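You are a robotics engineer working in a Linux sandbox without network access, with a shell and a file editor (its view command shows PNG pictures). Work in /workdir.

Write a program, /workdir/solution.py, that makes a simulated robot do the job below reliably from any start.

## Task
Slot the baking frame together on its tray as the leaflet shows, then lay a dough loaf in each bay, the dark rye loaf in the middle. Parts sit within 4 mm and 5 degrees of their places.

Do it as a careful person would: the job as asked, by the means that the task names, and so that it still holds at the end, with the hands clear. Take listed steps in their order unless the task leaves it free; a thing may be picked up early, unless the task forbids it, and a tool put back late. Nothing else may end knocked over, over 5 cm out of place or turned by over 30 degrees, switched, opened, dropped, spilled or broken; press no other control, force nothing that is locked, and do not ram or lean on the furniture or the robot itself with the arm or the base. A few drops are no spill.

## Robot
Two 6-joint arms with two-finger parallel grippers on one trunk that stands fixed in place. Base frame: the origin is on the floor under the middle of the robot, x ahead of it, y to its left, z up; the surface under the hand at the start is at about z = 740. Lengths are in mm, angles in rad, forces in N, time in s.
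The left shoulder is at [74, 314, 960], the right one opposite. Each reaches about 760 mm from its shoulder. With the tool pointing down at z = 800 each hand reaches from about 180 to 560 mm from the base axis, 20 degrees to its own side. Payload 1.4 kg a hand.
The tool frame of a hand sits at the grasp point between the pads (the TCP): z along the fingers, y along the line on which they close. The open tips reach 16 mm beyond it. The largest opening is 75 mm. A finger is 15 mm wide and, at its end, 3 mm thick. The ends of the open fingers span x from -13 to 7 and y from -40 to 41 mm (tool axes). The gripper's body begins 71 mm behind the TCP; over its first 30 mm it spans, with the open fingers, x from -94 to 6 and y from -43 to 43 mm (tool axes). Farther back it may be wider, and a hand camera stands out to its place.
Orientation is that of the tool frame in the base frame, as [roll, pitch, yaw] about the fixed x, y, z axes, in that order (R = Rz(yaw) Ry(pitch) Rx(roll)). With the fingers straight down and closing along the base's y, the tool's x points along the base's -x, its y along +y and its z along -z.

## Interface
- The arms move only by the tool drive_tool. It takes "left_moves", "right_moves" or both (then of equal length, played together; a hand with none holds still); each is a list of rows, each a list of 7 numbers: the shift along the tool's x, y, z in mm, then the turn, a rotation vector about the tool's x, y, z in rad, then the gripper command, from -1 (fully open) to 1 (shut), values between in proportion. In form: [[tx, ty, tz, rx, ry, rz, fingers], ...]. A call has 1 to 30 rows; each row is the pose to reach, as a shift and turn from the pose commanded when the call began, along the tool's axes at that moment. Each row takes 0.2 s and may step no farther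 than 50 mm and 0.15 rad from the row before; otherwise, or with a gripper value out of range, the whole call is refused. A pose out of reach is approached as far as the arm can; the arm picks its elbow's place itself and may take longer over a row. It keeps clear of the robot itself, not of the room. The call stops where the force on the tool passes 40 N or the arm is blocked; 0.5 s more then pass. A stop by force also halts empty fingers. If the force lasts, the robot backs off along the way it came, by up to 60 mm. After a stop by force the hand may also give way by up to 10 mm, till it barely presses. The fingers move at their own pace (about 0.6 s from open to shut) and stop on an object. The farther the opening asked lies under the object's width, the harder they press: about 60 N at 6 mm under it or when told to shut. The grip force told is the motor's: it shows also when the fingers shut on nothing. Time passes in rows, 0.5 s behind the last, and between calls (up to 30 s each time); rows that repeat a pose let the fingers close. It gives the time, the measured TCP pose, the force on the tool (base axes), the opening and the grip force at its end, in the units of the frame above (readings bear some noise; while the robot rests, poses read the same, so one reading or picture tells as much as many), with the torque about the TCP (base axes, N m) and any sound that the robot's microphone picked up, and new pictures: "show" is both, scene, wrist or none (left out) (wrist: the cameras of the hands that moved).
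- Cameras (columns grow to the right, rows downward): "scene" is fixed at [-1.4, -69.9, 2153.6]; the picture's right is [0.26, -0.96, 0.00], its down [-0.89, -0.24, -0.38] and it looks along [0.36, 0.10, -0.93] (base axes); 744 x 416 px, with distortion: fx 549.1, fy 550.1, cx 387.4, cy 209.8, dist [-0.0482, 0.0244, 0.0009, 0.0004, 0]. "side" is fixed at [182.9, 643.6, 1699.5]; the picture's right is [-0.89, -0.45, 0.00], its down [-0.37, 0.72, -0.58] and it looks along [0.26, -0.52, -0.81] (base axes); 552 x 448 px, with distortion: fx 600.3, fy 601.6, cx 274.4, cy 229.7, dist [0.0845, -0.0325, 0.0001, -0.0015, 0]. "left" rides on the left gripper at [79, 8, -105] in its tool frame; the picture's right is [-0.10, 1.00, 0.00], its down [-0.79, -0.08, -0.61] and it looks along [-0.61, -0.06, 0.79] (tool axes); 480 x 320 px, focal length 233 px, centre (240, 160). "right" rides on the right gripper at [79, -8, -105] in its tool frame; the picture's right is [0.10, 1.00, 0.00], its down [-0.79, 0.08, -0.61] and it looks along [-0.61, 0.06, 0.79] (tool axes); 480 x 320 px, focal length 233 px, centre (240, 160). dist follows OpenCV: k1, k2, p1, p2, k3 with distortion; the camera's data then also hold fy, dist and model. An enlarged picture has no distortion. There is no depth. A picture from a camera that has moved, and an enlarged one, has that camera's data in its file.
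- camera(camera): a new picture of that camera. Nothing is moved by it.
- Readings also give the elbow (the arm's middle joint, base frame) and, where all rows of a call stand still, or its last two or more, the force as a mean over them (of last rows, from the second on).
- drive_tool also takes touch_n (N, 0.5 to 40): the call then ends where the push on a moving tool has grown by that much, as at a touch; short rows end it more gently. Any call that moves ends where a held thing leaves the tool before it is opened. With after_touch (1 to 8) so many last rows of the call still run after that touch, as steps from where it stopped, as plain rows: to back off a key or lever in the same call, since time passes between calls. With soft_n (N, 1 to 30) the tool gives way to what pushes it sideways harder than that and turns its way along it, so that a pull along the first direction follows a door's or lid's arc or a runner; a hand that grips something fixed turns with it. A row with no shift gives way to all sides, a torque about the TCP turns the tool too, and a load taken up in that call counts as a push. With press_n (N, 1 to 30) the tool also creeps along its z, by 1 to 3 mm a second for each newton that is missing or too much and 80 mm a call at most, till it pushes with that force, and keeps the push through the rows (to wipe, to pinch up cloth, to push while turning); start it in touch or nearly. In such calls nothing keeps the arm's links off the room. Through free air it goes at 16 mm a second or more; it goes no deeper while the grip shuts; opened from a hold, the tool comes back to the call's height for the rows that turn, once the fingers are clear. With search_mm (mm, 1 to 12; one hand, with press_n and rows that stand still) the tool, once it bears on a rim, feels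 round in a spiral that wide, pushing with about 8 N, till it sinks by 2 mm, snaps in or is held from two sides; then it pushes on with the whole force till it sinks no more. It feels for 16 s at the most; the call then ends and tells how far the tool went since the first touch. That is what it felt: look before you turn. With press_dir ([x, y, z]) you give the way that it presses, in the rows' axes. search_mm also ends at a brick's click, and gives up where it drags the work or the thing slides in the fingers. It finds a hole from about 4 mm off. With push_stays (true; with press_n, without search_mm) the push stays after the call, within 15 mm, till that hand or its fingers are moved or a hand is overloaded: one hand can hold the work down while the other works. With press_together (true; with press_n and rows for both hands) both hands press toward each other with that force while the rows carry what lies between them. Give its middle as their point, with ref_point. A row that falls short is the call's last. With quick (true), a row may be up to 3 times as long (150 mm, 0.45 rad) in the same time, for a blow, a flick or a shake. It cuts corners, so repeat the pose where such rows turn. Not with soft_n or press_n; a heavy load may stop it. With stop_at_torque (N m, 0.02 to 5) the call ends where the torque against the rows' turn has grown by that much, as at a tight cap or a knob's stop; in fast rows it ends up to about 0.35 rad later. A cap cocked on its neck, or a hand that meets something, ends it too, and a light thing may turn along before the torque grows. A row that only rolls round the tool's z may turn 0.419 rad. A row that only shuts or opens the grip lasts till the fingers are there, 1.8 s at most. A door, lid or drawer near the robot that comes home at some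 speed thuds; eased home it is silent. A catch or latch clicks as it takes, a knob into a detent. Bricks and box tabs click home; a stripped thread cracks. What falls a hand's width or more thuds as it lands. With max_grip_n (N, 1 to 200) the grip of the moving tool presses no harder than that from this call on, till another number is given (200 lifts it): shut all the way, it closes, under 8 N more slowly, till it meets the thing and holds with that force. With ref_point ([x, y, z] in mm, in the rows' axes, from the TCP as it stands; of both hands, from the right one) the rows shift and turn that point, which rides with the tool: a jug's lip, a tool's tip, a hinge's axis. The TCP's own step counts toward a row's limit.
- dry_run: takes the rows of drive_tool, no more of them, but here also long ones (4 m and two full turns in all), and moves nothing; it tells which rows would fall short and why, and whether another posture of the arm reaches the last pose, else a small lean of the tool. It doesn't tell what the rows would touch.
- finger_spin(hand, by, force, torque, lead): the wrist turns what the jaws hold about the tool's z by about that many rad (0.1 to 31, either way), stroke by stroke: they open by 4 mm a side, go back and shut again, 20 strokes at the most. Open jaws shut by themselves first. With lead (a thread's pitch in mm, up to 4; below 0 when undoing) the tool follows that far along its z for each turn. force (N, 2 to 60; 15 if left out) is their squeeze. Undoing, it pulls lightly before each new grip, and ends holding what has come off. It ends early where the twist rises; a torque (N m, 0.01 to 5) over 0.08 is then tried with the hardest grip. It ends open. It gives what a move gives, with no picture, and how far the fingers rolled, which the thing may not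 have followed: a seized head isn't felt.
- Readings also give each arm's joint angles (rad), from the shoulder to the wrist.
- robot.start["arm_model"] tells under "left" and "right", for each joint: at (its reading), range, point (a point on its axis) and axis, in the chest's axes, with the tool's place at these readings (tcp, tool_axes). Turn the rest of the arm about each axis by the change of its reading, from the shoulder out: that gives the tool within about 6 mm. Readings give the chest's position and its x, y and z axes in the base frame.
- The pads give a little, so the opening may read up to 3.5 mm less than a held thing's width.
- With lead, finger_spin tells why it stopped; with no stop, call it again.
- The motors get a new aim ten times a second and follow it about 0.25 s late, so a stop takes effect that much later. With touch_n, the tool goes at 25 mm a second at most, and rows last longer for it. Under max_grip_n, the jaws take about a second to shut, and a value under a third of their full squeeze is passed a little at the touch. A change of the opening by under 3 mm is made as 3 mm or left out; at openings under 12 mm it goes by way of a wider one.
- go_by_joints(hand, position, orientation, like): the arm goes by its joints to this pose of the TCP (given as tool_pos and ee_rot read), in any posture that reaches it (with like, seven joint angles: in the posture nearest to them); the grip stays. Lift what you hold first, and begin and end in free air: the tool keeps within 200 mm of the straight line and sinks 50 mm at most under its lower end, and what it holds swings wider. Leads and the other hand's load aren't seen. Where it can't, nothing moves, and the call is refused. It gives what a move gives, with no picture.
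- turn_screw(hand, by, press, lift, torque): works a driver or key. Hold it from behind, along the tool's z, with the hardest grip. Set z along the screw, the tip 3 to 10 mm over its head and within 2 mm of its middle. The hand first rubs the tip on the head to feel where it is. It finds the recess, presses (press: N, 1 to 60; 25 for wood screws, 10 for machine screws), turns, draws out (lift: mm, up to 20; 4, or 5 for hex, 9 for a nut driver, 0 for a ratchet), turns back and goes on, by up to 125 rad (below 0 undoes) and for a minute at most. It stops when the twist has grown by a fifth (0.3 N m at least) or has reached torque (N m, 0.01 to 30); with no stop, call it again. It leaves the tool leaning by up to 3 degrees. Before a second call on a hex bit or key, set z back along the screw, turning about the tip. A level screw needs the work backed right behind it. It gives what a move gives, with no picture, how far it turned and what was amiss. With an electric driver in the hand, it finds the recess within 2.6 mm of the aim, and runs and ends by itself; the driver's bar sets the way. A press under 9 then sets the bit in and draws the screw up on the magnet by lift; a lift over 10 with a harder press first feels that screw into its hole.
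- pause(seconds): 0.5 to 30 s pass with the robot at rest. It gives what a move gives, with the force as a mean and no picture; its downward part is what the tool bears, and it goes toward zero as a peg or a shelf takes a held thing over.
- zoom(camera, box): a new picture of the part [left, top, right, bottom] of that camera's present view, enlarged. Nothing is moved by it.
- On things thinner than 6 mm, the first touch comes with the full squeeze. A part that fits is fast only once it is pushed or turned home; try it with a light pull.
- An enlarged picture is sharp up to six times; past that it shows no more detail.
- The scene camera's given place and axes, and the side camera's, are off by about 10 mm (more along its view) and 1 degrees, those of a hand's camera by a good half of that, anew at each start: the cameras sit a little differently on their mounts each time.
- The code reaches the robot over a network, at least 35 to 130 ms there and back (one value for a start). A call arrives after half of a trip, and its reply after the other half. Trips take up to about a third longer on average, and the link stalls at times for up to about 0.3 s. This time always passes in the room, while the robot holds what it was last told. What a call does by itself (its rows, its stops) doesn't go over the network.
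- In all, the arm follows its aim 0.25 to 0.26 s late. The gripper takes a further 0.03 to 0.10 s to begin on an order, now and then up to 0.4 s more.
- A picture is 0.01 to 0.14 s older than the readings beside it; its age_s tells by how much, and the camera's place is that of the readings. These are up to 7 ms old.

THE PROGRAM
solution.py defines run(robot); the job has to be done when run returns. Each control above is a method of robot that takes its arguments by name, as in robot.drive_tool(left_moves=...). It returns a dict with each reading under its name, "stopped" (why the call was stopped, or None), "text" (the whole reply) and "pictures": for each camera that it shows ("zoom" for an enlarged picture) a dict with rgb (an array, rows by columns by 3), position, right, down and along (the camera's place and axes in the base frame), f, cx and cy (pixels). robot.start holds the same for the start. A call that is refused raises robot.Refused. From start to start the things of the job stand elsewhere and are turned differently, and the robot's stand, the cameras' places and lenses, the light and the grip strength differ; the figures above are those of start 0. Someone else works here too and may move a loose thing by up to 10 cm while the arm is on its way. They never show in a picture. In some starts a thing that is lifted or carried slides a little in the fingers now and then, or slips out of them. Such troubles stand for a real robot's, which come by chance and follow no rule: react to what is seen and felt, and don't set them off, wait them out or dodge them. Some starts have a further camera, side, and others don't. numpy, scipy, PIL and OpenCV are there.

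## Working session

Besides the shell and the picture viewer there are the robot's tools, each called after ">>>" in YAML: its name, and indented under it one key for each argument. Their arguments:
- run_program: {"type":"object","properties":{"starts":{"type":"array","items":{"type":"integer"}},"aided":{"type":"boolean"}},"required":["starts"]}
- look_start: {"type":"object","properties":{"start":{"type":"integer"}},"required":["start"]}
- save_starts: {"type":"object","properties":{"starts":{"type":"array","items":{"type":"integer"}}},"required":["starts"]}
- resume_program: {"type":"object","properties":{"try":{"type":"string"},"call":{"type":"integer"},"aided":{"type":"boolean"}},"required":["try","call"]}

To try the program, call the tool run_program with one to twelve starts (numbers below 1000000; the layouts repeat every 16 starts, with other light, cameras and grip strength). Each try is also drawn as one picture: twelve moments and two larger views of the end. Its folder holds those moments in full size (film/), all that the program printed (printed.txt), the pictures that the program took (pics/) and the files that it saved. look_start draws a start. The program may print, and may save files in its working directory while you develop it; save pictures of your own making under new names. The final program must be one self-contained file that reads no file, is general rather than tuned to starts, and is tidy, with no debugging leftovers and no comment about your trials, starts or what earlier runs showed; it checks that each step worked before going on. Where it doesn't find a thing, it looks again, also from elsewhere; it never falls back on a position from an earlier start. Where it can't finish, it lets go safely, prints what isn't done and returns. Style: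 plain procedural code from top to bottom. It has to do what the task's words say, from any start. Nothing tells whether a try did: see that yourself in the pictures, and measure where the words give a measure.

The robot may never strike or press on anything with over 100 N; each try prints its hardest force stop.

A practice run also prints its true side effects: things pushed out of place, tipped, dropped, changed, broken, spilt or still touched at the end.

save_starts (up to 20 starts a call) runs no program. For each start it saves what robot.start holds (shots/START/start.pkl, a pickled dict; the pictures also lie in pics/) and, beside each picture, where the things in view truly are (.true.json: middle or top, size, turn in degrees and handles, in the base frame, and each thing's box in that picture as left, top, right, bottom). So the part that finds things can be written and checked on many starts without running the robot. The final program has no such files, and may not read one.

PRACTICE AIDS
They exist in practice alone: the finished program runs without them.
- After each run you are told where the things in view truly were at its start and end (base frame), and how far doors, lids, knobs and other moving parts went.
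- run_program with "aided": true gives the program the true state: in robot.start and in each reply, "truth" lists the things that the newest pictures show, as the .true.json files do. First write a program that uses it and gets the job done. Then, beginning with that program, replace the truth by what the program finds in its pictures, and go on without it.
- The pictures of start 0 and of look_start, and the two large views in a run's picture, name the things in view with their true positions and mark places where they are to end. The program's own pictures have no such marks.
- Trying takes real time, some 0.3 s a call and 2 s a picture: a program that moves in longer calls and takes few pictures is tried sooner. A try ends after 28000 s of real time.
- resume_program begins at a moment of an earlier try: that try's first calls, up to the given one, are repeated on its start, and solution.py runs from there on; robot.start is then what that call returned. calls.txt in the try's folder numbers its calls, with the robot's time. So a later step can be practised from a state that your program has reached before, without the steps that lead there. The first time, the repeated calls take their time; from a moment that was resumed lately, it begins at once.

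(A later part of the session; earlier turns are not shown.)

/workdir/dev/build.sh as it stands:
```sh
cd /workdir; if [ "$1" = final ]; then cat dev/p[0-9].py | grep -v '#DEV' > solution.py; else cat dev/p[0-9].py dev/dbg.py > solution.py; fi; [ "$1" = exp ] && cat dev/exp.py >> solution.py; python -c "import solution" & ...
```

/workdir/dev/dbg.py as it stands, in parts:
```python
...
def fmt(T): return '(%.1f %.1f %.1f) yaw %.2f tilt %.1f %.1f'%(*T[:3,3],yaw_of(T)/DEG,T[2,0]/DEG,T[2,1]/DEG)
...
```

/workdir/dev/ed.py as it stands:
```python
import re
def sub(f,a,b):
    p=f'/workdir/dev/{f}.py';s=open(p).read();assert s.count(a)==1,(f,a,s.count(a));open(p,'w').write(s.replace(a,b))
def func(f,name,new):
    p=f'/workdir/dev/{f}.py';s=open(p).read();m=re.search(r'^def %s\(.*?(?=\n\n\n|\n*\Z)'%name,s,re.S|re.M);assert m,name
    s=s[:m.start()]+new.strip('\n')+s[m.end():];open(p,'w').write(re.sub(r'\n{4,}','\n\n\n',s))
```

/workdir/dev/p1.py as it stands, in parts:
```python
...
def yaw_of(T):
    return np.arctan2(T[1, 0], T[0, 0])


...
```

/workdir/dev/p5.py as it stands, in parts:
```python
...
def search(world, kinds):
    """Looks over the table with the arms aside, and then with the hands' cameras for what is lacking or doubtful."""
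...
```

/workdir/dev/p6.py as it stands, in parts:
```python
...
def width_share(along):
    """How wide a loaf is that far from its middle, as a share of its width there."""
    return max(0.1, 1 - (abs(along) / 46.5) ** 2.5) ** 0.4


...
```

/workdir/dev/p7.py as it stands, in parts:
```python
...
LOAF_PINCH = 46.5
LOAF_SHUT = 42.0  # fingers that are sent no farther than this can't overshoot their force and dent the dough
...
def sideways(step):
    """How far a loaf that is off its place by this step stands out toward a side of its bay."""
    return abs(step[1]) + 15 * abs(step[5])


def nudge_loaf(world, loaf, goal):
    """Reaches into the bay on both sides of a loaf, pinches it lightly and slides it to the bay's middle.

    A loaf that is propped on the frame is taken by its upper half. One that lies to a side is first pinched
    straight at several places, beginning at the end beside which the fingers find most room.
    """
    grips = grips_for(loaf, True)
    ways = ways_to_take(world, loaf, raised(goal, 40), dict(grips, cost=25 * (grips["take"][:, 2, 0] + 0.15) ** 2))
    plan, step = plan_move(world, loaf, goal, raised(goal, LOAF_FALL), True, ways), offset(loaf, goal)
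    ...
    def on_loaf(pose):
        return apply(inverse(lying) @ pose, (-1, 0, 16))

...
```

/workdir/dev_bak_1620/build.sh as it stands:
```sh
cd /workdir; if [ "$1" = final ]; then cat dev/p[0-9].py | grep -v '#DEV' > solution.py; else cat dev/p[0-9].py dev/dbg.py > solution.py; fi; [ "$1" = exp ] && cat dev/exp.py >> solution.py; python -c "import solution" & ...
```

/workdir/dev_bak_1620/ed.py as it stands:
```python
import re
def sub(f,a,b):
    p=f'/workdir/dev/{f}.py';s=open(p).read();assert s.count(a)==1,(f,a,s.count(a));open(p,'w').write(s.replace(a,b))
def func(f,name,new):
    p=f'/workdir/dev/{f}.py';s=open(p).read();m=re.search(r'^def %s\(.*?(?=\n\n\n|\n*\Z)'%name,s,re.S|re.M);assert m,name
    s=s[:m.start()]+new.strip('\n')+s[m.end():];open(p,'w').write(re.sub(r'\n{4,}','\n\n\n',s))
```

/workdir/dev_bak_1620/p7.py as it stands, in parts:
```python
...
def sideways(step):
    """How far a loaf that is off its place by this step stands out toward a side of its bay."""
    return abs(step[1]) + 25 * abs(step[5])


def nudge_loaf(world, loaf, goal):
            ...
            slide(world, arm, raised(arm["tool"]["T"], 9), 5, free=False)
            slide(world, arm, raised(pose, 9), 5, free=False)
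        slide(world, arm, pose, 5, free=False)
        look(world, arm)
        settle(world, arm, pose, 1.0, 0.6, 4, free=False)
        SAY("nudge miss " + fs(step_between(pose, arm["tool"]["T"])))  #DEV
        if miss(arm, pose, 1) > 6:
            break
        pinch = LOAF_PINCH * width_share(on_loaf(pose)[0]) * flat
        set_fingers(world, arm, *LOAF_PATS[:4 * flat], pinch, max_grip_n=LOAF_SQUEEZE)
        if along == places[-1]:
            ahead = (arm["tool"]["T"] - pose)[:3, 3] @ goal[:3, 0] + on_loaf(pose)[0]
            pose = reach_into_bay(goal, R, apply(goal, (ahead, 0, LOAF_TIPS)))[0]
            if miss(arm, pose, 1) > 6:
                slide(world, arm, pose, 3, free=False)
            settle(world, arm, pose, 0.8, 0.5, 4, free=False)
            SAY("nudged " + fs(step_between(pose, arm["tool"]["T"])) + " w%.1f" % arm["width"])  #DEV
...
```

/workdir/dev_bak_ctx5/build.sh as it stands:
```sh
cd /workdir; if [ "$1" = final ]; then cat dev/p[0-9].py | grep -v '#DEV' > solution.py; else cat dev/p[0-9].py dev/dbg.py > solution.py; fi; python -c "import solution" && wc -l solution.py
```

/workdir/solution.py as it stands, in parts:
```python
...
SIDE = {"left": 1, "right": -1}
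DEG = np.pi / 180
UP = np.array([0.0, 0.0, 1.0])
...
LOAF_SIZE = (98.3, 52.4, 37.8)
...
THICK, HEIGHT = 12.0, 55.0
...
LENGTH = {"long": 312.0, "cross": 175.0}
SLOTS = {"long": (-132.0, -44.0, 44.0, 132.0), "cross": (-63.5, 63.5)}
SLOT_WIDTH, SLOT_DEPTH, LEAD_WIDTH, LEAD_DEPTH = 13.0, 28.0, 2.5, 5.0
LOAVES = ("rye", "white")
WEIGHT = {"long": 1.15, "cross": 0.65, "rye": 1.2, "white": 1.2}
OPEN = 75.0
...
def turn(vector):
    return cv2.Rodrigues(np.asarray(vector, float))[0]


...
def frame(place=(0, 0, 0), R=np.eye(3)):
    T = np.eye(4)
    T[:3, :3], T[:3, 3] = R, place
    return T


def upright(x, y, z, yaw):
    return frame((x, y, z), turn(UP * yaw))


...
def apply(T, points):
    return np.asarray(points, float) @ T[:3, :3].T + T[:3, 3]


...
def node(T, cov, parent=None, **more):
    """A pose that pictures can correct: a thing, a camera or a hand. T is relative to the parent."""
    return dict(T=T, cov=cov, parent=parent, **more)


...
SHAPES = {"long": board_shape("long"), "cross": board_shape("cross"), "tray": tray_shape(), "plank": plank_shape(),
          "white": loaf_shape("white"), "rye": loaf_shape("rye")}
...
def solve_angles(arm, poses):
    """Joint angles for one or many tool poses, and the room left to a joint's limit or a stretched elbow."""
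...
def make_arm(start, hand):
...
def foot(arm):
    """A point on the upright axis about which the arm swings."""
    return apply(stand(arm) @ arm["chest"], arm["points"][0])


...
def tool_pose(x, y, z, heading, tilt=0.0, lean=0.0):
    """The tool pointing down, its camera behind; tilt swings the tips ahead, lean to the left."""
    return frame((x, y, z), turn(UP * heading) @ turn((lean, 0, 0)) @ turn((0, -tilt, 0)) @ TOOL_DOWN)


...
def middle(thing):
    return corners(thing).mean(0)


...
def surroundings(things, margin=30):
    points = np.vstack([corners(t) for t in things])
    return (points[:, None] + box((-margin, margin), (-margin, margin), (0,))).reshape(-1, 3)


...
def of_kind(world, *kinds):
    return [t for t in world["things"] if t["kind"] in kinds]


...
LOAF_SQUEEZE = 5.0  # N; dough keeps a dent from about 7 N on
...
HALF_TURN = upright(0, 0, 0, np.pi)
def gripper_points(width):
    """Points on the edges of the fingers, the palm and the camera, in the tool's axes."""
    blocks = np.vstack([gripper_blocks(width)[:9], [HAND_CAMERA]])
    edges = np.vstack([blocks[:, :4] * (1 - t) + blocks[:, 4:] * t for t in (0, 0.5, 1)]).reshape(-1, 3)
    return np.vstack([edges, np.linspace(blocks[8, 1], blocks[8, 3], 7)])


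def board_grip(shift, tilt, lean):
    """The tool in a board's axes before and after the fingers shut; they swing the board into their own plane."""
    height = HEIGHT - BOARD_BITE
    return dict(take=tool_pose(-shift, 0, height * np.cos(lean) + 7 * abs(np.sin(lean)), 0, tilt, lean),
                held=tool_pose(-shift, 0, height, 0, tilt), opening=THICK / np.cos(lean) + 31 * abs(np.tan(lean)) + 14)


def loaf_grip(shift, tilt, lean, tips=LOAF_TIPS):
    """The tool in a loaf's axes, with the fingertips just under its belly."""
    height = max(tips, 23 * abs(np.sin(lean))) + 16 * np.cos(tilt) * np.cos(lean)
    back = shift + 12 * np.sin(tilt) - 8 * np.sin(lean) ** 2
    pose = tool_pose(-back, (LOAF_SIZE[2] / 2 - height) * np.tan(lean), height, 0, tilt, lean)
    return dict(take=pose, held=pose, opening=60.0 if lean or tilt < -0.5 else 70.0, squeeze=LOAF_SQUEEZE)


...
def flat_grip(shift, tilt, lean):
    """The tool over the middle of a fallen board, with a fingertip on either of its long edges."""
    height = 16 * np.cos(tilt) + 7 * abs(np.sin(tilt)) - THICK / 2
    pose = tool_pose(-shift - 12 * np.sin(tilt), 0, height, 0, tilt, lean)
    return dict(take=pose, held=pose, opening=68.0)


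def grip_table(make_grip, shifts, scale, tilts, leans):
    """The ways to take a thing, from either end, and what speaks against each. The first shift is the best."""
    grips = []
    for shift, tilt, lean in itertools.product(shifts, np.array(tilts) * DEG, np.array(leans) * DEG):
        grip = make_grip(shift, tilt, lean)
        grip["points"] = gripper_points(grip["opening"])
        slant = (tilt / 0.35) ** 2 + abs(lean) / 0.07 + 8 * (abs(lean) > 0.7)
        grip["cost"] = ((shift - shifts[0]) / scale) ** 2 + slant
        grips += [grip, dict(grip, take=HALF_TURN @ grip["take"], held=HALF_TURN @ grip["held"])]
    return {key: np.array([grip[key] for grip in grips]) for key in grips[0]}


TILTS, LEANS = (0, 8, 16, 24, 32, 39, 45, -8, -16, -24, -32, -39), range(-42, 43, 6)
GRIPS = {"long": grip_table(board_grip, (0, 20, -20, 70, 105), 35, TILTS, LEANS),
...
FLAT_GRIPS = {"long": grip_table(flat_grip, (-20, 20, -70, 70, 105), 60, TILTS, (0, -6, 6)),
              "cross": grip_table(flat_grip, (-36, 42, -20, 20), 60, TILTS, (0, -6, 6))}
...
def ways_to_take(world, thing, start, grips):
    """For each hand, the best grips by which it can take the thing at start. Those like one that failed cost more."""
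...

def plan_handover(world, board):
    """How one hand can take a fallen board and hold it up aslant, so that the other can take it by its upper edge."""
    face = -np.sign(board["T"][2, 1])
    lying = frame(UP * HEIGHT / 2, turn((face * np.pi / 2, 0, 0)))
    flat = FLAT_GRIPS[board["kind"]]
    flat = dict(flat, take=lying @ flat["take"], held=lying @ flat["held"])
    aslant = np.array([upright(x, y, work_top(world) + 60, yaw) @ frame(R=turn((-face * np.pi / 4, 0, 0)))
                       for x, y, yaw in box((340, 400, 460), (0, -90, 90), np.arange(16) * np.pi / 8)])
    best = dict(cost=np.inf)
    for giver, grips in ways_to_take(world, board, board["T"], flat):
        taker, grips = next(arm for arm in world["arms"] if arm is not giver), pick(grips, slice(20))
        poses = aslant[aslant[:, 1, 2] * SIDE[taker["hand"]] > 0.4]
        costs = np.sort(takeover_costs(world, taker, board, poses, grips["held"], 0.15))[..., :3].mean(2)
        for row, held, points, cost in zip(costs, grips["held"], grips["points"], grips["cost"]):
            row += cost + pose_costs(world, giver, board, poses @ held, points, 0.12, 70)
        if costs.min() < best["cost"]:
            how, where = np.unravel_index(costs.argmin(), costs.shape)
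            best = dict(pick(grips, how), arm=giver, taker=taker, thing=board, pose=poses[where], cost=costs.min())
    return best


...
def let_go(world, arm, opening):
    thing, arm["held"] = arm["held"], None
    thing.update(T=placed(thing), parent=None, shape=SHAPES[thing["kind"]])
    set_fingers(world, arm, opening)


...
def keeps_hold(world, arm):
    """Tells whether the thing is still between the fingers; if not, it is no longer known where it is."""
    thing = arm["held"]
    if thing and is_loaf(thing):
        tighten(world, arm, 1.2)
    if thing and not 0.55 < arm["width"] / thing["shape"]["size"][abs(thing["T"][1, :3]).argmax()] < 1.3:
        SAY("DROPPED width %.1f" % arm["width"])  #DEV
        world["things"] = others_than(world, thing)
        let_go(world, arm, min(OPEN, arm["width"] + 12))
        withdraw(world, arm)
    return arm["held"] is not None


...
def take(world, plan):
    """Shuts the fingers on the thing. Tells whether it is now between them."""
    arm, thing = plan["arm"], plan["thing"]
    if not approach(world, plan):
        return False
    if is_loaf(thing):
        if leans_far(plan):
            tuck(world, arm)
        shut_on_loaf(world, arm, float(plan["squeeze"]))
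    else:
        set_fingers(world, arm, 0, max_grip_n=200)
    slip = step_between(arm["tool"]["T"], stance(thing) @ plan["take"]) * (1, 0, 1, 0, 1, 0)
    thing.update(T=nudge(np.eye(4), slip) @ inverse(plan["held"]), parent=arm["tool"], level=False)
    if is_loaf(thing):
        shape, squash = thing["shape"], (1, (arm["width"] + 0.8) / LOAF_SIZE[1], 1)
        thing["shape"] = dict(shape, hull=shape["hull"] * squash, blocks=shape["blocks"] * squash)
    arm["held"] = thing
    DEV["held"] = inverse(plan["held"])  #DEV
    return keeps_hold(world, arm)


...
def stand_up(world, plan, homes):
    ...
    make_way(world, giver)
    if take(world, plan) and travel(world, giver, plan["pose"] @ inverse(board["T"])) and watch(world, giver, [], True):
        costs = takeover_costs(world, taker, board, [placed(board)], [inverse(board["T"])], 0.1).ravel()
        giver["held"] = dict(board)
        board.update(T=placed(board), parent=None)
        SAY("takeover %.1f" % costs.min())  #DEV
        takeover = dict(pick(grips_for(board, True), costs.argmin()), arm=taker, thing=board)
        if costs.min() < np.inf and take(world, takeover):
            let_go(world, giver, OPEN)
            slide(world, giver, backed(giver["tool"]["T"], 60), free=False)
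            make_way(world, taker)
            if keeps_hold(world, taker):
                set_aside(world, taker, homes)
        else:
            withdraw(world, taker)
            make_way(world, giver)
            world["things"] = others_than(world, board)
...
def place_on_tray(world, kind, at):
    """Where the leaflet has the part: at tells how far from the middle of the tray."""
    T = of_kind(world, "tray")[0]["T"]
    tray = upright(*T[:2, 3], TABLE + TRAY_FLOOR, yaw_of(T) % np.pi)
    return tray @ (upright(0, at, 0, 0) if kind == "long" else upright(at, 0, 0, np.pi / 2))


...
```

View /workdir/runs/064_start143/film.png

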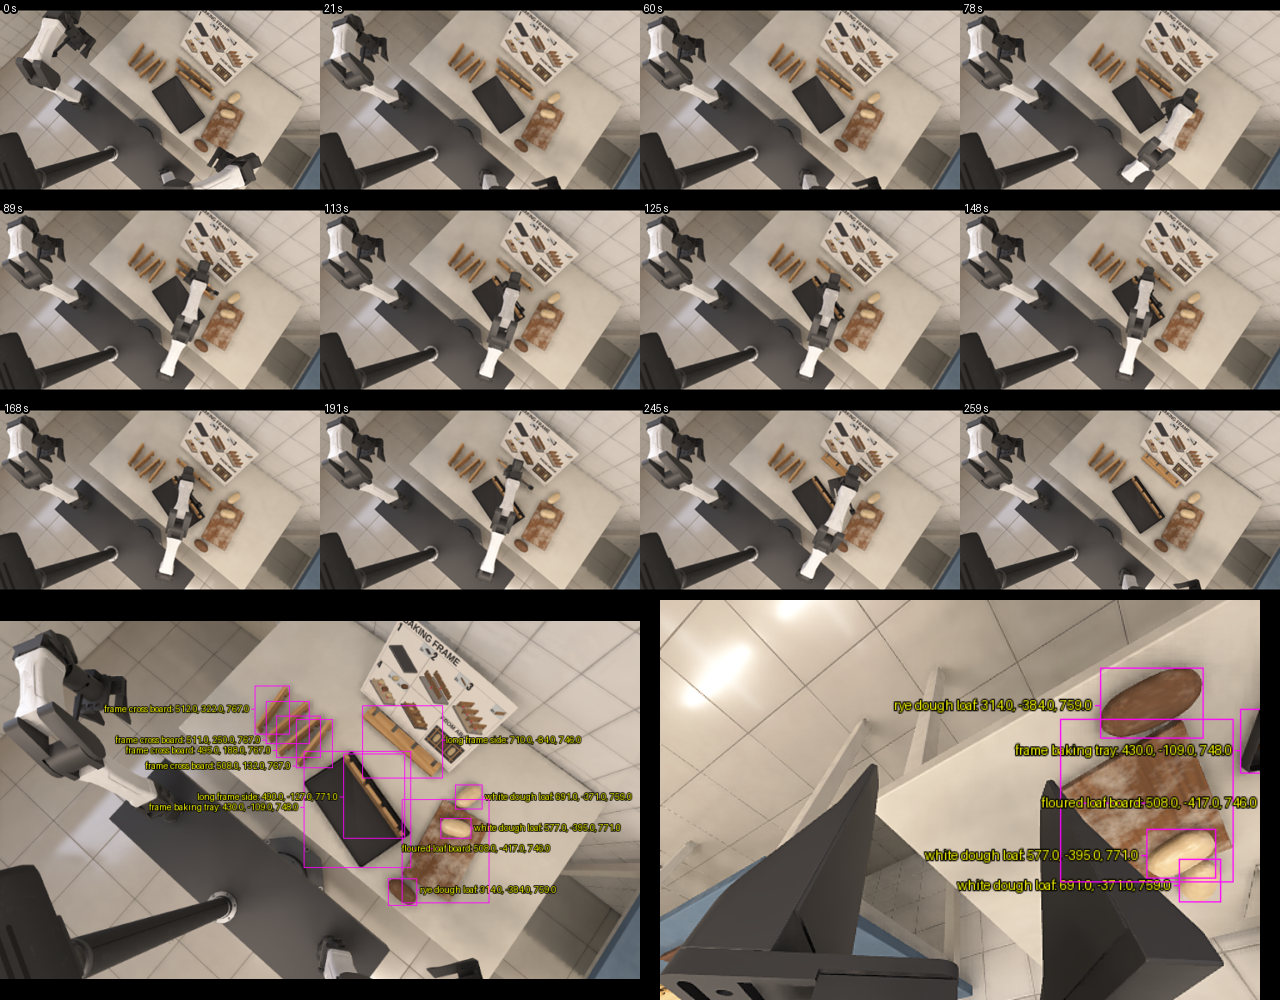

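```bash
cd /workdir && cat > /tmp/e6.py <<'E'
exec(open('/workdir/dev/ed.py').read())
old=open('/workdir/dev_bak_1620/p7.py').read()
m=re.search(r'^def nudge_loaf\(.*?(?=\n\n\n)',old,re.S|re.M).group(0)
m=m.replace('''pinch = LOAF_PINCH * width_share(on_loaf(pose)[0]) * flat''','''pinch = (LOAF_PINCH if flat else LOAF_SHUT) * width_share(on_loaf(pose)[0])''')
func('p7','nudge_loaf',m)
sub('p7','return abs(step[1]) + 15 * abs(step[5])','return abs(step[1]) + 25 * abs(step[5])')
E
python /tmp/e6.py; diff dev_bak_1620/p7.py dev/p7.py | grep -c .; sh dev/build.sh; cat dev/s9.py | head -50; sed -n 60,165p dev/p1.py
```

```text
52
2447 solution.py
import glob,re,pickle,numpy as np,sys
for f in sorted(glob.glob('runs/0[1-9]*/log.txt')):
    L=open(f).read().split('\n');last='';
    try: moves=pickle.load(open(f.replace('.txt','.pkl'),'rb'))[0]
    except Exception: continue
    for l in L:
        if '==' in l: last=l
        m=re.match(r'c(\d+) STOPPED stopped in row (\d+).*left the tool',l)
        if m:
            c=int(m[1]);a=[x for x in moves if x['c']==c][0];b=[x for x in moves if x['c']<c and x['h']==a['h']][-1]
            print(f.split('/')[1],c,'row',m[2],'z %.0f->%.0f w %.1f'%(b['T'][2,3],a['T'][2,3],b['w']),re.sub(r' \(\d.*','',last.split('==')[1])[:42])
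def nudge(T, step):
    """T after a shift and a turn along its own axes."""
    return T @ frame(step[:3], turn(step[3:]))


def step_between(A, B):
    D = inverse(A) @ B
    return np.r_[D[:3, 3], turn_vector(D[:3, :3])]


def yaw_of(T):
    return np.arctan2(T[1, 0], T[0, 0])


def unit(v):
    return v / np.maximum(np.linalg.norm(v, axis=-1, keepdims=True), 1e-9)


def spread(shift, angle):
    """Covariance of a pose from its deviations in mm and degrees, one for all axes or one each."""
    return np.diag(np.r_[np.ones(3) * shift, np.ones(3) * angle * DEG] ** 2)


def node(T, cov, parent=None, **more):
    """A pose that pictures can correct: a thing, a camera or a hand. T is relative to the parent."""
    return dict(T=T, cov=cov, parent=parent, **more)


def lineage(n):
    return [] if n is None else [n] + lineage(n["parent"])


def placed(n):
    return n["T"] if n["parent"] is None else placed(n["parent"]) @ n["T"]


# ---------------------------------------------------------------- shapes

def box(xs, ys, zs):
    return np.array(list(itertools.product(xs, ys, zs)), float)


def faces_of(blocks):
    """The six outward planes (normal, offset) of each eight-cornered block."""
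    blocks = np.asarray(blocks, float).reshape(-1, 8, 3)
    quads = blocks[:, [[0, 1, 3, 2], [4, 5, 7, 6], [0, 1, 5, 4], [2, 3, 7, 6], [0, 2, 6, 4], [1, 3, 7, 5]]]
    normals = unit(np.cross(quads[:, :, 2] - quads[:, :, 0], quads[:, :, 3] - quads[:, :, 1]))
    normals *= np.sign(np.sum(normals * (quads.mean(2) - blocks.mean(1)[:, None]), 2))[..., None]
    return normals, np.einsum("bfk,bck->bfc", normals, blocks).max(2)


def edge_samples(edges, spacing=3.0):
    """Rows of (point, direction, the normals of both faces) along the edges (start, end, normal, normal)."""
    rows = []
    for a, b, first, second in np.array(edges, float):
        count = max(1, round(np.linalg.norm(b - a) / spacing) - 1)
        rows += [(a + (b - a) * (k + 1) / (count + 1), unit(b - a), first, second) for k in range(count)]
    return np.array(rows)


def board_shape(kind):
    """A standing board along x, with its origin under its middle; a cross board has its slots below."""
    half, w, t = LENGTH[kind] / 2, SLOT_WIDTH / 2, THICK / 2
    outline = [(half, 0), (-half, 0), (-half, HEIGHT)]
    for x in SLOTS[kind]:
        flank = [(w + LEAD_WIDTH, HEIGHT), (w, HEIGHT - LEAD_DEPTH), (w, HEIGHT - SLOT_DEPTH)]
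        outline += [(x - a, z) for a, z in flank] + [(x + a, z) for a, z in flank[::-1]]
    outline = np.array([(x, 0, z) for x, z in outline + [(half, HEIGHT)]], float)
    cuts = [-half] + [x + s * w for x in SLOTS[kind] for s in (-1, 1)] + [half]
    blocks = np.array([box((-half, half), (-t, t), (0, HEIGHT - SLOT_DEPTH))]
                      + [box(xs, (-t, t), (HEIGHT - SLOT_DEPTH, HEIGHT)) for xs in zip(cuts[::2], cuts[1::2])])
    if kind == "cross":
        outline, blocks = outline[::-1] * (1, 1, -1) + UP * HEIGHT, blocks * (1, 1, -1) + UP * HEIGHT
    side = np.array([0.0, 1.0, 0.0])
    following = np.roll(outline, -1, 0)
    normals = unit(np.cross(following - outline, side))
    edges = []
    for a, b, normal, before in zip(outline, following, normals, np.roll(normals, 1, 0)):
        edges += [(a + s * t * side, b + s * t * side, normal, s * side) for s in (-1, 1)]
        if before @ (b - a) < 0:
            edges.append((a - t * side, a + t * side, normal, before))
    return dict(edges=edge_samples(edges), blocks=blocks, colour="wood", size=np.array([2 * half, THICK, HEIGHT]))


def tray_shape():
    """The dark tray. Up to half of its outline may be lost in shadows."""
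    a, b, h = TRAY_SIZE[0] / 2, TRAY_SIZE[1] / 2, TRAY_SIZE[2]
    arc = np.linspace(0, np.pi / 2, 4)
    hull = [(sx * (a - 8 + r * np.cos(t)), sy * (b - 8 + r * np.sin(t)), z) for sx in (-1, 1) for sy in (-1, 1)
            for t in arc for r, z in ((0.5, 0), (4.2, 1), (7, 3.8), (8, 7.5), (8, h - 1.5), (7, h))]
    mouth = [(x - 2 * np.sign(x), y - 2 * np.sign(y), z) for x, y, z in hull if z == h]
    blocks = [box((3 - a, a - 3), (3 - b, b - 3), (2, TRAY_FLOOR - 1))]
    for s in (-1, 1):
        blocks += [box((s * (a - 4), s * (a - 2)), (4 - b, b - 4), (3, h)),
                   box((4 - a, a - 4), (s * (b - 4), s * (b - 2)), (3, h))]
    return dict(hull=np.array(hull), mouth=np.array(mouth), blocks=np.array(blocks), colour="tray",
                size=np.array(TRAY_SIZE), trust=0.6, rough=0.7, showing=0.5)


def plank_shape():
    """The floured board on and round which the loaves wait."""
    a, b, h = PLANK_SIZE
    hull = box((-a / 2, a / 2), (-b / 2, b / 2), (0, h))
    return dict(hull=hull, blocks=np.zeros((0, 8, 3)), colour="plank", size=np.array(PLANK_SIZE), rough=3)
```

```bash
cd /workdir && python dev/s9.py | grep -v "white\|rye\|detour\|nudge\|aside\|turn" | cut -c1-110; cat > /tmp/r1.py <<'E'
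import sys,pickle,glob;sys.path.insert(0,'/workdir')
from solution import *
st=pickle.load(open(sorted(glob.glob('/workdir/shots/*/start.pkl'))[0],'rb'))
arm=make_arm(st,'right');print(arm['limits'].round(2).T,arm['points'].round(0),foot(arm))
for spin in (0,np.pi):
  for tilt in (24,32,39,45,50,55,60):
    best=None
    for x in range(560,900,2):
        T=tool_pose(0,0,0,0,tilt*DEG)@upright(0,0,0,spin);p=apply(T,gripper_points(25));tip=apply(T,(0,0,16))
        T=frame((x-tip[0],foot(arm)[1],742-p[p[:,2].argmin() if 0 else slice(None),2][:96].min()))@T
        a,room=solve_angles(arm,T)
        if room>.07: best=(x,round(apply(T,gripper_points(25))[96:,2].min()-740),a.round(2))
    print(spin>0,tilt,best)
E
python /tmp/r1.py
```

```text
012_start2 184 row 8 z 781->838 w 11.5  cross -132.0 L5(u20 t42)
014_start41 88 row 10 z 775->849 w 48.5  exp
014_start41 109 row 9 z 773->837 w 49.8  exp
014_start41 132 row 12 z 776->871 w 47.9  exp
014_start44 99 row 10 z 775->846 w 51.3  exp
014_start44 120 row 8 z 769->820 w 50.5  exp
014_start44 140 row 8 z 775->832 w 48.1  exp
014_start44 251 row 14 z 770->876 w 45.2  exp
014_start50 107 row 8 z 772->820 w 51.1  exp
014_start50 128 row 6 z 782->820 w 52.2  exp
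014_start50 147 row 7 z 771->816 w 48.2  exp
015_start43 222 row 10 z 780->851 w 11.4  cross 132.0 L0(u20 t-0)
018_start60 160 row 10 z 779->850 w 11.6  cross -44.0 L3(u40 t32)
018_start60 237 row 12 z 884->893 w 11.6  cross 44.0 L1(u40 t16)
021_start59 168 row 13 z 779->880 w 11.6  long -63.5 L1(u-0 t16)
021_start59 618 row 9 z 789->859 w 54.5  stand up cross L2(u-35 t-0)
022_start118 153 row 11 z 780->864 w 11.5  cross -132.0 R3(u40 t32)
026_start1 60 row 26 z 828->802 w 45.1  FLIP R0(u-22 t-0)
029_start5 126 row 11 z 781->858 w 11.4  cross -132.0 L4(u20 t39)
030_start5 165 row 14 z 775->880 w 40.6  FLIP
030_start5 215 row 18 z 843->818 w 39.7  BACK
031_start3 46 row 11 z 780->869 w 11.8  long -63.5 R1(u-0 t-16)
032_start162 44 row 9 z 782->847 w 11.6  long -63.5 R6(u20 t32 l-12)
032_start173 242 row 9 z 779->839 w 11.5  cross 132.0 L0(u20 t-8)
033_start10 117 row 4 z 783->782 w 59.6  LEAN
033_start10 198 row 5 z 874->867 w 41.4  LEAN
033_start10 384 row 30 z 871->812 w 42.1  LEAN
033_start14 342 row 4 z 775->774 w 58.9  LEAN
033_start14 432 row 8 z 772->833 w 42.4  LEAN
037_start172 143 row 6 z 774->819 w 42.8  back R25(u3 t8 l-30)
037_start178 71 row 9 z 775->804 w 45.5  clear R1(u6 t16)
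039_start172 47 row 8 z 798->808 w 46.6  clear R2(u8 t24)
039_start194 48 row 8 z 796->812 w 43.9  clear R3(u9 t32)
041_start176 49 row 8 z 891->896 w 11.8  long -63.5 L7(u-20 t-24 l-18)
062_start172 256 row 12 z 780->865 w 11.6  cross 132.0 L0(u20 t8)
063_start143 140 row 9 z 897->902 w 11.4  cross -132.0 R6(u40 t24 l12)
064_start143 120 row 12 z 781->868 w 11.8  long 63.5 R8(u20 t16 l-24)
[[-2.58 -1.54 -1.54 -3.11 -1.54 -2.06]
 [ 3.02  2.06  1.48 -0.03  1.54  2.06]] [[  60. -300.  -41.]
 [  80. -300.    0.]
 [  80. -300.  264.]
 [ 325. -300.  324.]
 [ 364. -300.  250.]
 [ 325. -300.  215.]] [  60.22 -299.98  919.1 ]
False 24 (646, 2, array([-0.  ,  1.28, -0.88, -0.82,  0.  ,  0.  ]))
False 32 (680, 2, array([-0.  ,  1.29, -0.86, -0.99,  0.  ,  0.  ]))
False 39 (710, 2, array([-0.  ,  1.32, -0.87, -1.13,  0.  ,  0.  ]))
False 45 (734, 2, array([-0.  ,  1.36, -0.89, -1.25,  0.  ,  0.  ]))
False 50 (750, 1, array([-0.  ,  1.37, -0.86, -1.38,  0.  ,  0.  ]))
False 55 (766, -11, array([-0.  ,  1.4 , -0.86, -1.5 ,  0.  ,  0.  ]))
False 60 (782, -13, array([-0.  ,  1.42, -0.88, -1.59,  0.  ,  0.  ]))
True 24 None
True 32 None
True 39 None
True 45 None
True 50 None
True 55 None
True 60 None
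```

```bash
cd /workdir && ls -d runs/034*; cat dev/exp_drop.py | head -30; for d in runs/034*; do echo $d; grep -v "  look" $d/log.txt | grep "==\|examined\|found long\|DROP\|STOPPED" | sed -n 3,26p | cut -c1-140; done; grep -n "def pull_nearer" -A28 runs/034_start2/solution.py; grep -n "def plan_pull" -A24 runs/034_start2/solution.py
```

```text
runs/034_start12
runs/034_start2
# experiment: things are let go on purpose to practise the recoveries
_put=put
def put(world,arm,goal,around):
    t=arm['held'];k=t['kind'];n=DEV.setdefault('cnt',{});
    if around:
        n[k]=n.get(k,0)+1
        rng=np.random.default_rng(int(abs(goal()[0,3])*10))
        if (k,n[k]) in (('long',1),('cross',2),('white',1),('rye',1)):
            pose=goal()@upright(*rng.normal(size=2)*((14,8) if is_loaf(t) else (10,14)),0,rng.normal()*.12)@frame(R=turn((0 if is_loaf(t) else rng.choice([-.25,.25]),0,0)))@inverse(t['T'])
            travel(world,arm,pose);SAY('LET FALL');set_fingers(world,arm,70);set_fingers(world,arm,0)
            return False
    return _put(world,arm,goal,around)
runs/034_start12
c34 == long -63.5 R7(u20 t24 l-18)
c73 == long 63.5 R10(u20 t16 l-36)
c86 == LET FALL
c90 DROPPED width 0.0
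c97 found long 0.88 0.96 (732.7 -92.1 746.0) yaw 91.53 tilt -0.3 -57.2
c107 examined long 765/777 (733.1 -92.6 745.9) yaw 91.63 tilt 0.1 -57.3
c107 == pull right -6.4 [-89.13 -12.51   0.  ]
c119 found long 0.89 0.92 (639.3 -125.8 746.8) yaw 80.69 tilt -0.5 -57.3
c129 examined long 680/699 (639.3 -126.1 745.5) yaw 80.72 tilt 0.1 -57.3
c129 == stand up long R6(u-70 t-0 l-90) (340.0 -90.0 859.0) yaw -22.50 tilt 0.0 -40.5
c156 found long 0.88 0.93 (630.5 -130.7 745.6) yaw 83.01 tilt -0.5 -57.3
c166 examined long 646/655 (630.5 -130.9 745.3) yaw 83.02 tilt 0.0 -57.3
c166 == stand up long R7(u-75 t-0 l-90 s) (400.0 90.0 859.0) yaw 0.00 tilt 0.0 -40.5
c194 found long 0.88 0.92 (623.8 -185.7 748.5) yaw 85.01 tilt -3.8 -57.2
c204 examined long 614/713 (623.6 -185.2 752.3) yaw 85.11 tilt -2.4 -57.2
c215 examined long 608/651 (533.7 -145.6 765.1) yaw 83.87 tilt -7.5 -0.2
c215 == stand up long R3(u-72 t-0 l-90 s) (340.0 90.0 900.2) yaw 0.00 tilt 0.0 -40.5
c265 found long 0.85 0.91 (618.9 -168.1 745.7) yaw 86.19 tilt -8.4 -56.6
c310 examined long 604/816 (603.2 -190.0 774.9) yaw 84.85 tilt -10.9 -56.2
c321 examined cross 513/615 (574.4 222.5 748.5) yaw 164.38 tilt -1.2 56.1
c332 examined cross 400/429 (615.6 254.2 746.3) yaw 157.43 tilt 0.0 57.3
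c344 examined cross 85/254 (201.0 -176.6 741.7) yaw 112.12 tilt 0.7 -1.8
c356 examined white 151/157 (772.8 -391.3 745.4) yaw 80.52 tilt 1.6 9.0
c367 examined long 724/813 (603.3 -189.8 774.4) yaw 84.90 tilt -10.8 -56.3
runs/034_start2
c33 == long -63.5 R6(u20 t32 l-12)
c74 == long 63.5 R12(u20 t16 l-36)
c87 == LET FALL
c91 DROPPED width 0.0
c99 found long 0.92 0.92 (672.9 -20.3 744.5) yaw 99.54 tilt 0.3 57.3
c110 examined long 712/736 (672.8 -21.8 746.4) yaw 99.60 tilt 0.1 57.3
c110 == pull left -4.9 [-85.27  28.81   0.  ]
c125 found long 0.85 0.96 (487.5 24.7 744.6) yaw 93.76 tilt -1.7 -55.9
c136 examined long 712/733 (670.2 -19.8 746.4) yaw 100.29 tilt 0.1 57.3
c147 examined long 771/801 (487.3 24.8 750.1) yaw 94.11 tilt 0.0 -57.3
c147 == pull left -4.9 [-85.48  28.15   0.  ]
c170 examined long 708/729 (669.9 -19.0 745.6) yaw 100.22 tilt 0.1 57.3
c170 == stand up long R3(u-72 t-0 l-90 s) (340.0 0.0 859.0) yaw -22.50 tilt 0.0 -40.5
c228 examined long 696/730 (496.7 77.5 751.1) yaw 89.37 tilt 2.5 0.2
c228 == pull left -4.9 [-85.53  28.     0.  ]
c241 found long 0.88 0.96 (492.9 76.4 747.6) yaw 89.13 tilt 0.2 -56.4
c253 examined long 714/730 (669.2 -17.7 746.3) yaw 100.03 tilt 0.0 57.3
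c264 examined long 835/871 (491.5 76.6 757.0) yaw 89.65 tilt 2.5 -57.2
c264 == pull left -4.9 [-85.58  27.86   0.  ]
c287 examined long 712/731 (667.6 -15.9 745.9) yaw 100.36 tilt 0.0 57.3
c287 == stand up long L2(u-70 t-0 l90) (340.0 0.0 859.0) yaw -157.50 tilt 0.0 -40.5
c341 found long 0.87 0.96 (453.7 -30.8 748.4) yaw 90.50 tilt -3.7 -56.4
c351 examined long 855/864 (452.6 -30.2 757.2) yaw 90.78 tilt -2.5 -57.2
c351 == pull left -5.0 [-85.58  27.86   0.  ]
1897:def pull_nearer(world, plan):
1898-    """Presses the fingertips on a fallen board and slides it over the table."""
1899-    arm, pose = plan["arm"], plan["pose"]
1900-    make_way(world, arm)
1901-    if travel(world, arm, backed(pose, 60), 1.0):
1902-        look(world, arm)
1903-        if slide(world, arm, raised(pose, 12), 8):
1904-            path = [raised(pose, -depth) for depth in np.linspace(-8, PRESS_DEPTH, 8)]
1905-            path += [frame(share * plan["pull"]) @ path[-1] for share in eased(np.linalg.norm(plan["pull"]), 6)]
1906-            follow(world, arm, [nearest_angles(arm, T)[0] for T in path], free=False)
1907-            SAY("pulled " + fmt(arm["tool"]["T"]) + " from " + fmt(pose))  #DEV
1908-    rise(world, arm)
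1909-    look_again(world, plan["thing"])
1910-
1911-
1912-def turn_over(world, plan):
1913-    """Lifts an overturned loaf by one end, so that it hangs, and trails it down onto its flat side."""
1914-    loaf, arm, spot = plan["thing"], plan["arm"], plan["spot"]
1915-    grip, pose = stance(loaf) @ plan["take"], raised(spot, 4) @ plan["end"] @ plan["held"]
1916-    ahead = (apply(pose, 12 * UP) - spot[:3, 3]) * (1, 1, 0)
1917-    height = 36 + np.linalg.norm(ahead)
1918-    arc = [frame(100 * (share - 1) * unit(ahead) + height * (1 - share ** 2) * UP) @ pose for share in eased(130, 7)]
1919-    make_way(world, arm)
1920-    if take(world, plan):
1921-        loaf["T"] = frame((0, 0, 32), turn((0, np.pi / 2, 0))) @ frame(-UP * LOAF_SIZE[2] / 2)
1922-        if travel(world, arm, arc[0]) and slide(world, arm, arc[0], 6):
1923-            follow(world, arm, [nearest_angles(arm, T)[0] for T in arc], free=False)
1924-            loaf["T"] = inverse(plan["held"])
1925-    if keeps_hold(world, arm):
1618:def plan_pull(world, board):
1619-    """Where shut fingers can press on an end of a fallen board, and how far they can draw it toward the shoulder."""
1620-    best = dict(cost=np.inf)
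1621-    for arm, end in itertools.product(world["arms"], (-1, 1)):
1622-        along = end * board["T"][:3, 0]
1623-        tip = middle(board) + along * LENGTH[board["kind"]] / 2
1624-        point = tip - 42 * along + UP * THICK / 2
1625-        inward = unit((foot(arm) - point) * (1, 1, 0))
1626-        track = tip + np.outer(np.arange(20, 90, 5), inward)
1627-        length = 20 + 5 * np.cumprod(np.min([distance_to(t, track) for t in others_than(world, board)], 0) > 30).sum()
1628-        leans = np.arange(-55, 56, 5) * DEG
1629-        poses = [tool_pose(*point, np.arctan2(*inward[[1, 0]]) + np.copysign(np.pi / 2, lean), 0, lean) for lean in leans]
1630-        poses = poses @ frame(-16 * UP)
1631-        costs = pose_costs(world, arm, board, poses, gripper_points(0)) + 8 * abs(leans) - length / 8
1632-        if costs.min() < best["cost"]:
1633-            best = dict(arm=arm, thing=board, pose=poses[costs.argmin()], pull=length * inward, cost=costs.min())
1634-    return best
1635-
1636-
1637-# ---------------------------------------------------------------- taking and putting
1638-
1639-LOAF_PATS = (49.0, LOAF_RELEASE) * 3  # they stop a loaf rocking and keep it midway between the fingers
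1640-LOAF_PINCH = 46.5
1641-LOAF_LOOSE = 47.0  # fingers that stop wider than this have not got a proper hold
1642-BOARD_RELEASE = THICK + 16
```

```bash
cd /workdir && cat > /tmp/e7.py <<'E'
exec(open('/workdir/dev/ed.py').read())
sub('p1','LOAVES = ("rye", "white")','TOOTH = 17.5  # what is left of a board beyond its last slot\nLOAVES = ("rye", "white")')
sub('p6','''                held=tool_pose(-shift, 0, height, 0, tilt), opening=THICK / np.cos(lean) + 31 * abs(np.tan(lean)) + 14)''',
'''                held=tool_pose(-shift, 0, height, 0, tilt), span=THICK,
                opening=THICK / np.cos(lean) + 31 * abs(np.tan(lean)) + 14)''')
sub('p6','''    return dict(take=pose, held=pose, opening=60.0 if lean or tilt < -0.5 else 70.0, squeeze=LOAF_SQUEEZE)''',
'''    opening = 60.0 if lean or tilt < -0.5 else 70.0
    return dict(take=pose, held=pose, span=LOAF_SIZE[1], opening=opening, squeeze=LOAF_SQUEEZE)''')
sub('p6','''    return dict(take=pose, held=pose, opening=68.0)
''','''    return dict(take=pose, held=pose, span=HEIGHT, opening=68.0)


def tooth_grip(end, side, heading, tilt):
    """The tool over a fallen board, with one fingertip in its last slot and the other beyond its end."""
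    pose = tool_pose(end, side * (HEIGHT - SLOT_DEPTH) / 2, 1 - THICK / 2, heading, tilt) @ frame((-6, 0, -16))
    opening = TOOTH + 7.5
    return dict(take=pose, held=pose, span=TOOTH, opening=opening, points=gripper_points(opening), cost=4 + 6 * tilt)


def stacked(grips):
    return {key: np.array([grip[key] for grip in grips]) for key in grips[0]}
''')
sub('p6','''    return {key: np.array([grip[key] for grip in grips]) for key in grips[0]}


TILTS''','''    return stacked(grips)


TILTS''')
sub('p6','''def plan_handover(world, board):''','''def fallen_grips(board, face):
    """The ways to take a board that has fallen on that face. Those on its end teeth reach much farther out."""
    kind, flat = board["kind"], FLAT_GRIPS[board["kind"]]
    ends, tilts = np.array((-0.5, 0.5)) * (LENGTH[kind] - TOOTH), np.array((24, 32, 39, 45, 50)) * DEG
    side = face if kind == "long" else -face
    teeth = stacked([tooth_grip(*how) for how in itertools.product(ends, [side], (-np.pi / 2, np.pi / 2), tilts)])
    grips = {key: np.concatenate([flat[key], teeth[key]]) for key in flat}
    poses = frame(UP * HEIGHT / 2, turn((face * np.pi / 2, 0, 0))) @ grips["take"]
    return dict(grips, take=poses, held=poses)


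def plan_handover(world, board):''')
sub('p6','''    lying = frame(UP * HEIGHT / 2, turn((face * np.pi / 2, 0, 0)))
    flat = FLAT_GRIPS[board["kind"]]
    flat = dict(flat, take=lying @ flat["take"], held=lying @ flat["held"])
''','')
sub('p6','ways_to_take(world, board, board["T"], flat):','ways_to_take(world, board, board["T"], fallen_grips(board, face)):')
sub('p7','''arm["width"] / thing["shape"]["size"][abs(thing["T"][1, :3]).argmax()] < 1.3''','''arm["width"] / thing["span"] < 1.3''')
sub('p7','''parent=arm["tool"], level=False)''','''parent=arm["tool"], span=plan["span"], level=False)''')
sub('p7','''            let_go(world, giver, OPEN)''','''            let_go(world, giver, min(OPEN, 1.4 * plan["span"]))''')
E
python /tmp/e7.py; sh dev/build.sh; ls shots | tr '\n' ' '; cat > dev/h1.py <<'E'
import sys,pickle,glob,json,time;sys.path.insert(0,'/workdir')
from solution import *
KIND={'frame baking tray':'tray','long frame side':'long','frame cross board':'cross','rye dough loaf':'rye','white dough loaf':'white','floured loaf board':'plank'}
def make(s):
    st=pickle.load(open('/workdir/shots/%d/start.pkl'%s,'rb'))
    tr=json.load(open(glob.glob('/workdir/shots/%d/pics/*scene.true.json'%s)[0]));tr=tr if isinstance(tr,list) else tr['things']
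    w=dict(arms=[make_arm(st,h) for h in SIDE],things=[],planks=[],cameras=[],begun=True)
    for t in tr:
        k=KIND.get(t['name'])
        if not k: continue
        c=t.get('centre') or t.get('middle');n=node(upright(c[0],c[1],c[2]-SHAPES[k]['size'][2]/2,t['yaw']*DEG),None,kind=k,shape=SHAPES[k],level=True,overturned=False)
        w['planks' if k=='plank' else 'things'].append(n)
    w['ground']=Delaunay(surroundings(of_kind(w,'tray','long','cross')+w['planks'],20)[:,:2])
    return w
if __name__=='__main__':
  for s in map(int,sys.argv[1:]):
    w=make(s);near,far=sorted(of_kind(w,'long'),key=lambda t:t['T'][0,3]);T0=far['T']
    near['T']=max((place_on_tray(w,'long',y) for y in SLOTS['cross']),key=lambda T:T[0,3])
    out=[]
    for dx in (-30,0,30,60):
      for away in (0,1):
        T=T0 if T0[1,0]>0 else T0@HALF_TURN
        far['T']=frame((dx,0,6))@T@frame(R=turn(((1 if away else -1)*np.pi/2,0,0)))@frame(-UP*HEIGHT/2)
        t=time.time();p=plan_handover(w,far)
        out.append('%d%s:'%(middle(far)[0],'B' if far['T'][0,2]>0 else 'A')+('X' if p['cost']==np.inf else '%s%s%.0f'%(p['arm']['hand'][0],'T' if p['span']<20 else 'F',p['cost'])))
    print(s,' '.join(out),'%.1fs'%(time.time()-t))
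E
python dev/h1.py 0 1 2 3 6 9 12 14 15
```

```text
2469 solution.py
0 1 10 1000 11 12 13 14 15 16 17 18 19 2 20 21 22 23 24 25 26 27 28 29 3 30 31 4 5 5003 6 7 70006 8 9 900009 0 621A:lT7 621B:lT9 651A:lT10 651B:X 681A:X 681B:lT19 711A:lT20 711B:lT13 0.2s
1 544A:lF3 544B:lF4 574A:rF4 574B:rF5 604A:rT7 604B:rT8 634A:rT8 634B:rT8 0.4s
2 634A:rT9 635B:rT9 664A:rT10 665B:rT17 694A:rT18 695B:lT12 724A:lT17 725B:X 0.0s
3 580A:lF8 580B:rT7 610A:rT7 610B:rT8 640A:rT8 640B:rT8 670A:rT9 670B:rT9 0.2s
6 617A:rT7 617B:rT9 647A:rT10 647B:rT14 677A:rT18 677B:X 707A:rT16 707B:rT11 0.1s
9 674A:lT9 674B:lT14 704A:lT15 704B:lT18 734A:X 734B:X 764A:X 764B:X 0.0s
12 660A:lT10 660B:rT9 690A:rT13 690B:rT15 720A:rT16 720B:X 750A:X 750B:X 0.0s
14 641A:rT9 641B:lT8 671A:lT8 671B:lT8 701A:lT9 701B:lT9 731A:lT10 731B:lT17 0.1s
15 619A:lT9 618B:rT8 649A:rT8 648B:rT8 679A:rT9 678B:rT9 709A:rT9 708B:rT10 0.1s
```

```bash
cd /workdir && cat > /tmp/h2.py <<'E'
import sys;sys.path.insert(0,'/workdir/dev')
from h1 import *
for s,dx,away in ((0,0,1),(0,30,0),(6,30,1),(2,60,1),(9,30,0),(15,60,1),(15,60,0),(0,30,1)):
    w=make(s);near,far=sorted(of_kind(w,'long'),key=lambda t:t['T'][0,3]);T0=far['T']
    near['T']=max((place_on_tray(w,'long',y) for y in SLOTS['cross']),key=lambda T:T[0,3])
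    T=T0 if T0[1,0]>0 else T0@HALF_TURN
    far['T']=frame((dx,0,6))@T@frame(R=turn(((1 if away else -1)*np.pi/2,0,0)))@frame(-UP*HEIGHT/2)
    face=-np.sign(far['T'][2,1]);print(s,dx,away,middle(far).round(),yaw_of(far['T'])/DEG)
    for arm,g in ways_to_take(w,far,far['T'],fallen_grips(far,face)):
        P=far['T']@g['take'];print('  ',arm['hand'],[('%.0f'%c,tuple(p[:2,3].round().astype(int).tolist()),'t%.0f'%(np.arccos(-p[2,2])/DEG)) for c,p in zip(g['cost'],P)][:4])
    p=plan_handover(w,far)
    if p['cost']<np.inf: G=p['pose']@p['held'];print('   ->',p['arm']['hand'],p['cost'].round(1),fmt(p['pose']),G[:3,3].round(),G[:3,2].round(2),solve_angles(p['arm'],G)[0].round(2))
E
python /tmp/h2.py
```

```text
0 0 1 [651.  74. 746.] 92.0
0 30 0 [681.  74. 746.] 92.0
6 30 1 [677. -77. 746.] 89.0
2 60 1 [725. -44. 746.] 102.99999999999999
9 30 0 [734.  71. 746.] 88.0
15 60 1 [709. -72. 746.] 85.99999999999999
   right [('10', (705, -219), 't45'), ('16', (704, -219), 't50')]
   -> right 10.2 (400.0 0.0 859.0) yaw 180.00 tilt 0.0 40.5 [547.  17. 890.] [ 0.  1. -0.] [ 0.3   1.02 -0.07 -2.52  1.27  0.  ]
15 60 0 [709. -72. 746.] 85.99999999999999
   right [('9', (678, -217), 't45'), ('9', (680, -218), 't39'), ('16', (677, -217), 't50')]
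   -> right 9.4 (340.0 0.0 859.0) yaw 45.00 tilt 0.0 -40.5 [217. -85. 900.] [-0.  0. -1.] [ 0.77  0.02  0.56 -0.58  0.   -1.56]
0 30 1 [681.  74. 746.] 92.0
   left [('19', (684, 221), 't39')]
   right [('19', (691, -73), 't50')]
   -> left 18.9 (340.0 0.0 859.0) yaw 0.00 tilt 0.0 40.5 [487. -17. 892.] [ 0.   -0.99 -0.1 ] [-0.35  0.77  0.24 -2.28 -1.21 -0.28]
```

```bash
cd /workdir && cat > /tmp/h3.py <<'E'
import sys;sys.path.insert(0,'/workdir/dev')
from h1 import *
import solution
for order in (max,min):
  print(order.__name__)
  for s in range(16):
    w=make(s);near,far=sorted(of_kind(w,'long'),key=lambda t:t['T'][0,3]);T0=far['T']
    near['T']=order((place_on_tray(w,'long',y) for y in SLOTS['cross']),key=lambda T:T[0,3])
    out=[]
    for away in (0,1):
      r=''
      for dx in range(-45,76,10):
        T=T0 if T0[1,0]>0 else T0@HALF_TURN
        far['T']=frame((dx,0,6))@T@frame(R=turn(((1 if away else -1)*np.pi/2,0,0)))@frame(-UP*HEIGHT/2)
        p=plan_handover(w,far)
        r+='.' if p['cost']==np.inf else 'F' if p['span']>20 else 'T' if p['cost']<15 else 't'
      out.append(r)
    print('%2d x%d'%(s,T0[0,3]),*out)
E
python /tmp/h3.py
```

```text
max
 0 x651 TTTTT.t.tttt. TTtTt.ttt.ttt
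 1 x574 FFFFFFFTTTTTT FFFFFFTTTTTTT
 2 x665 TTTTTTttttTt. TTTttt.Ttt...
 3 x610 FFTTTTTTTTTTT FTTTTTTTTTTTT
 4 x488 FFFFFFFFFFFFF FFFFFFFFFFFFF
 5 x629 FFTTTTTTTTTTT FFFTTTTTTTTTT
 6 x647 TTTTTTtttTtTT TTTTTtTtTTTTt
 7 x592 FFFFFTTTTTTTT FFFTTTTTTTTTT
 8 x584 FFFFFFTTTTTTT FFFFFFTTTTTTT
 9 x704 TTTTTTTt..... TTttt........
10 x539 FFFFFFFFFTFTT FFFFFFFFTTFTT
11 x543 FFFFFFFFFFTTT FFFFFFFFFTTTT
12 x690 TTTTTtTTtt... TTttTtt......
13 x580 FFFFTTTTTTTTT FFFFFTTTTTTTT
14 x671 FTTTTTTTTTTTT TTTTTTTTTTtt.
15 x649 FTTTTTTTTTTTT TTTTTTTTTTTTt
min
 0 x651 TTTTTTTTTttt. TTTTTTttt.ttt
 1 x574 FFFFFFFTTTTTT FFFFFFTTTTTTT
 2 x665 TTTTTTTTTTTt. TTTTTTTTtt...
 3 x610 FTTTTTTTTTTTT FTTTTTTTTTTTT
 4 x488 FFFFFFFFFFFFF FFFFFFFFFFFFF
 5 x629 FFTTTTTTTTTTT FFTTTTTTTTTTT
 6 x647 TTTTTTTTTTTTT TTTTTTTTTTTTt
 7 x592 FFFFTTTTTTTTT FFFTTTTTTTTTT
 8 x584 FFFFFFTTTTTTT FFFFFTTTTTTTT
 9 x704 TTTTTTTT..... TTTTT........
10 x539 FFFFFFFFFTFTT FFFFFFFFTTFTT
11 x543 FFFFFFFFFFTTT FFFFFFFFFTTTT
12 x690 TTTTTTTTtt... TTTTTtt......
13 x580 FFFFTTTTTTTTT FFFFFTTTTTTTT
14 x671 TTTTTTTTTTTTT TTTTTTTTTTtt.
15 x649 FTTTTTTTTTTTT TTTTTTTTTTTTt
```

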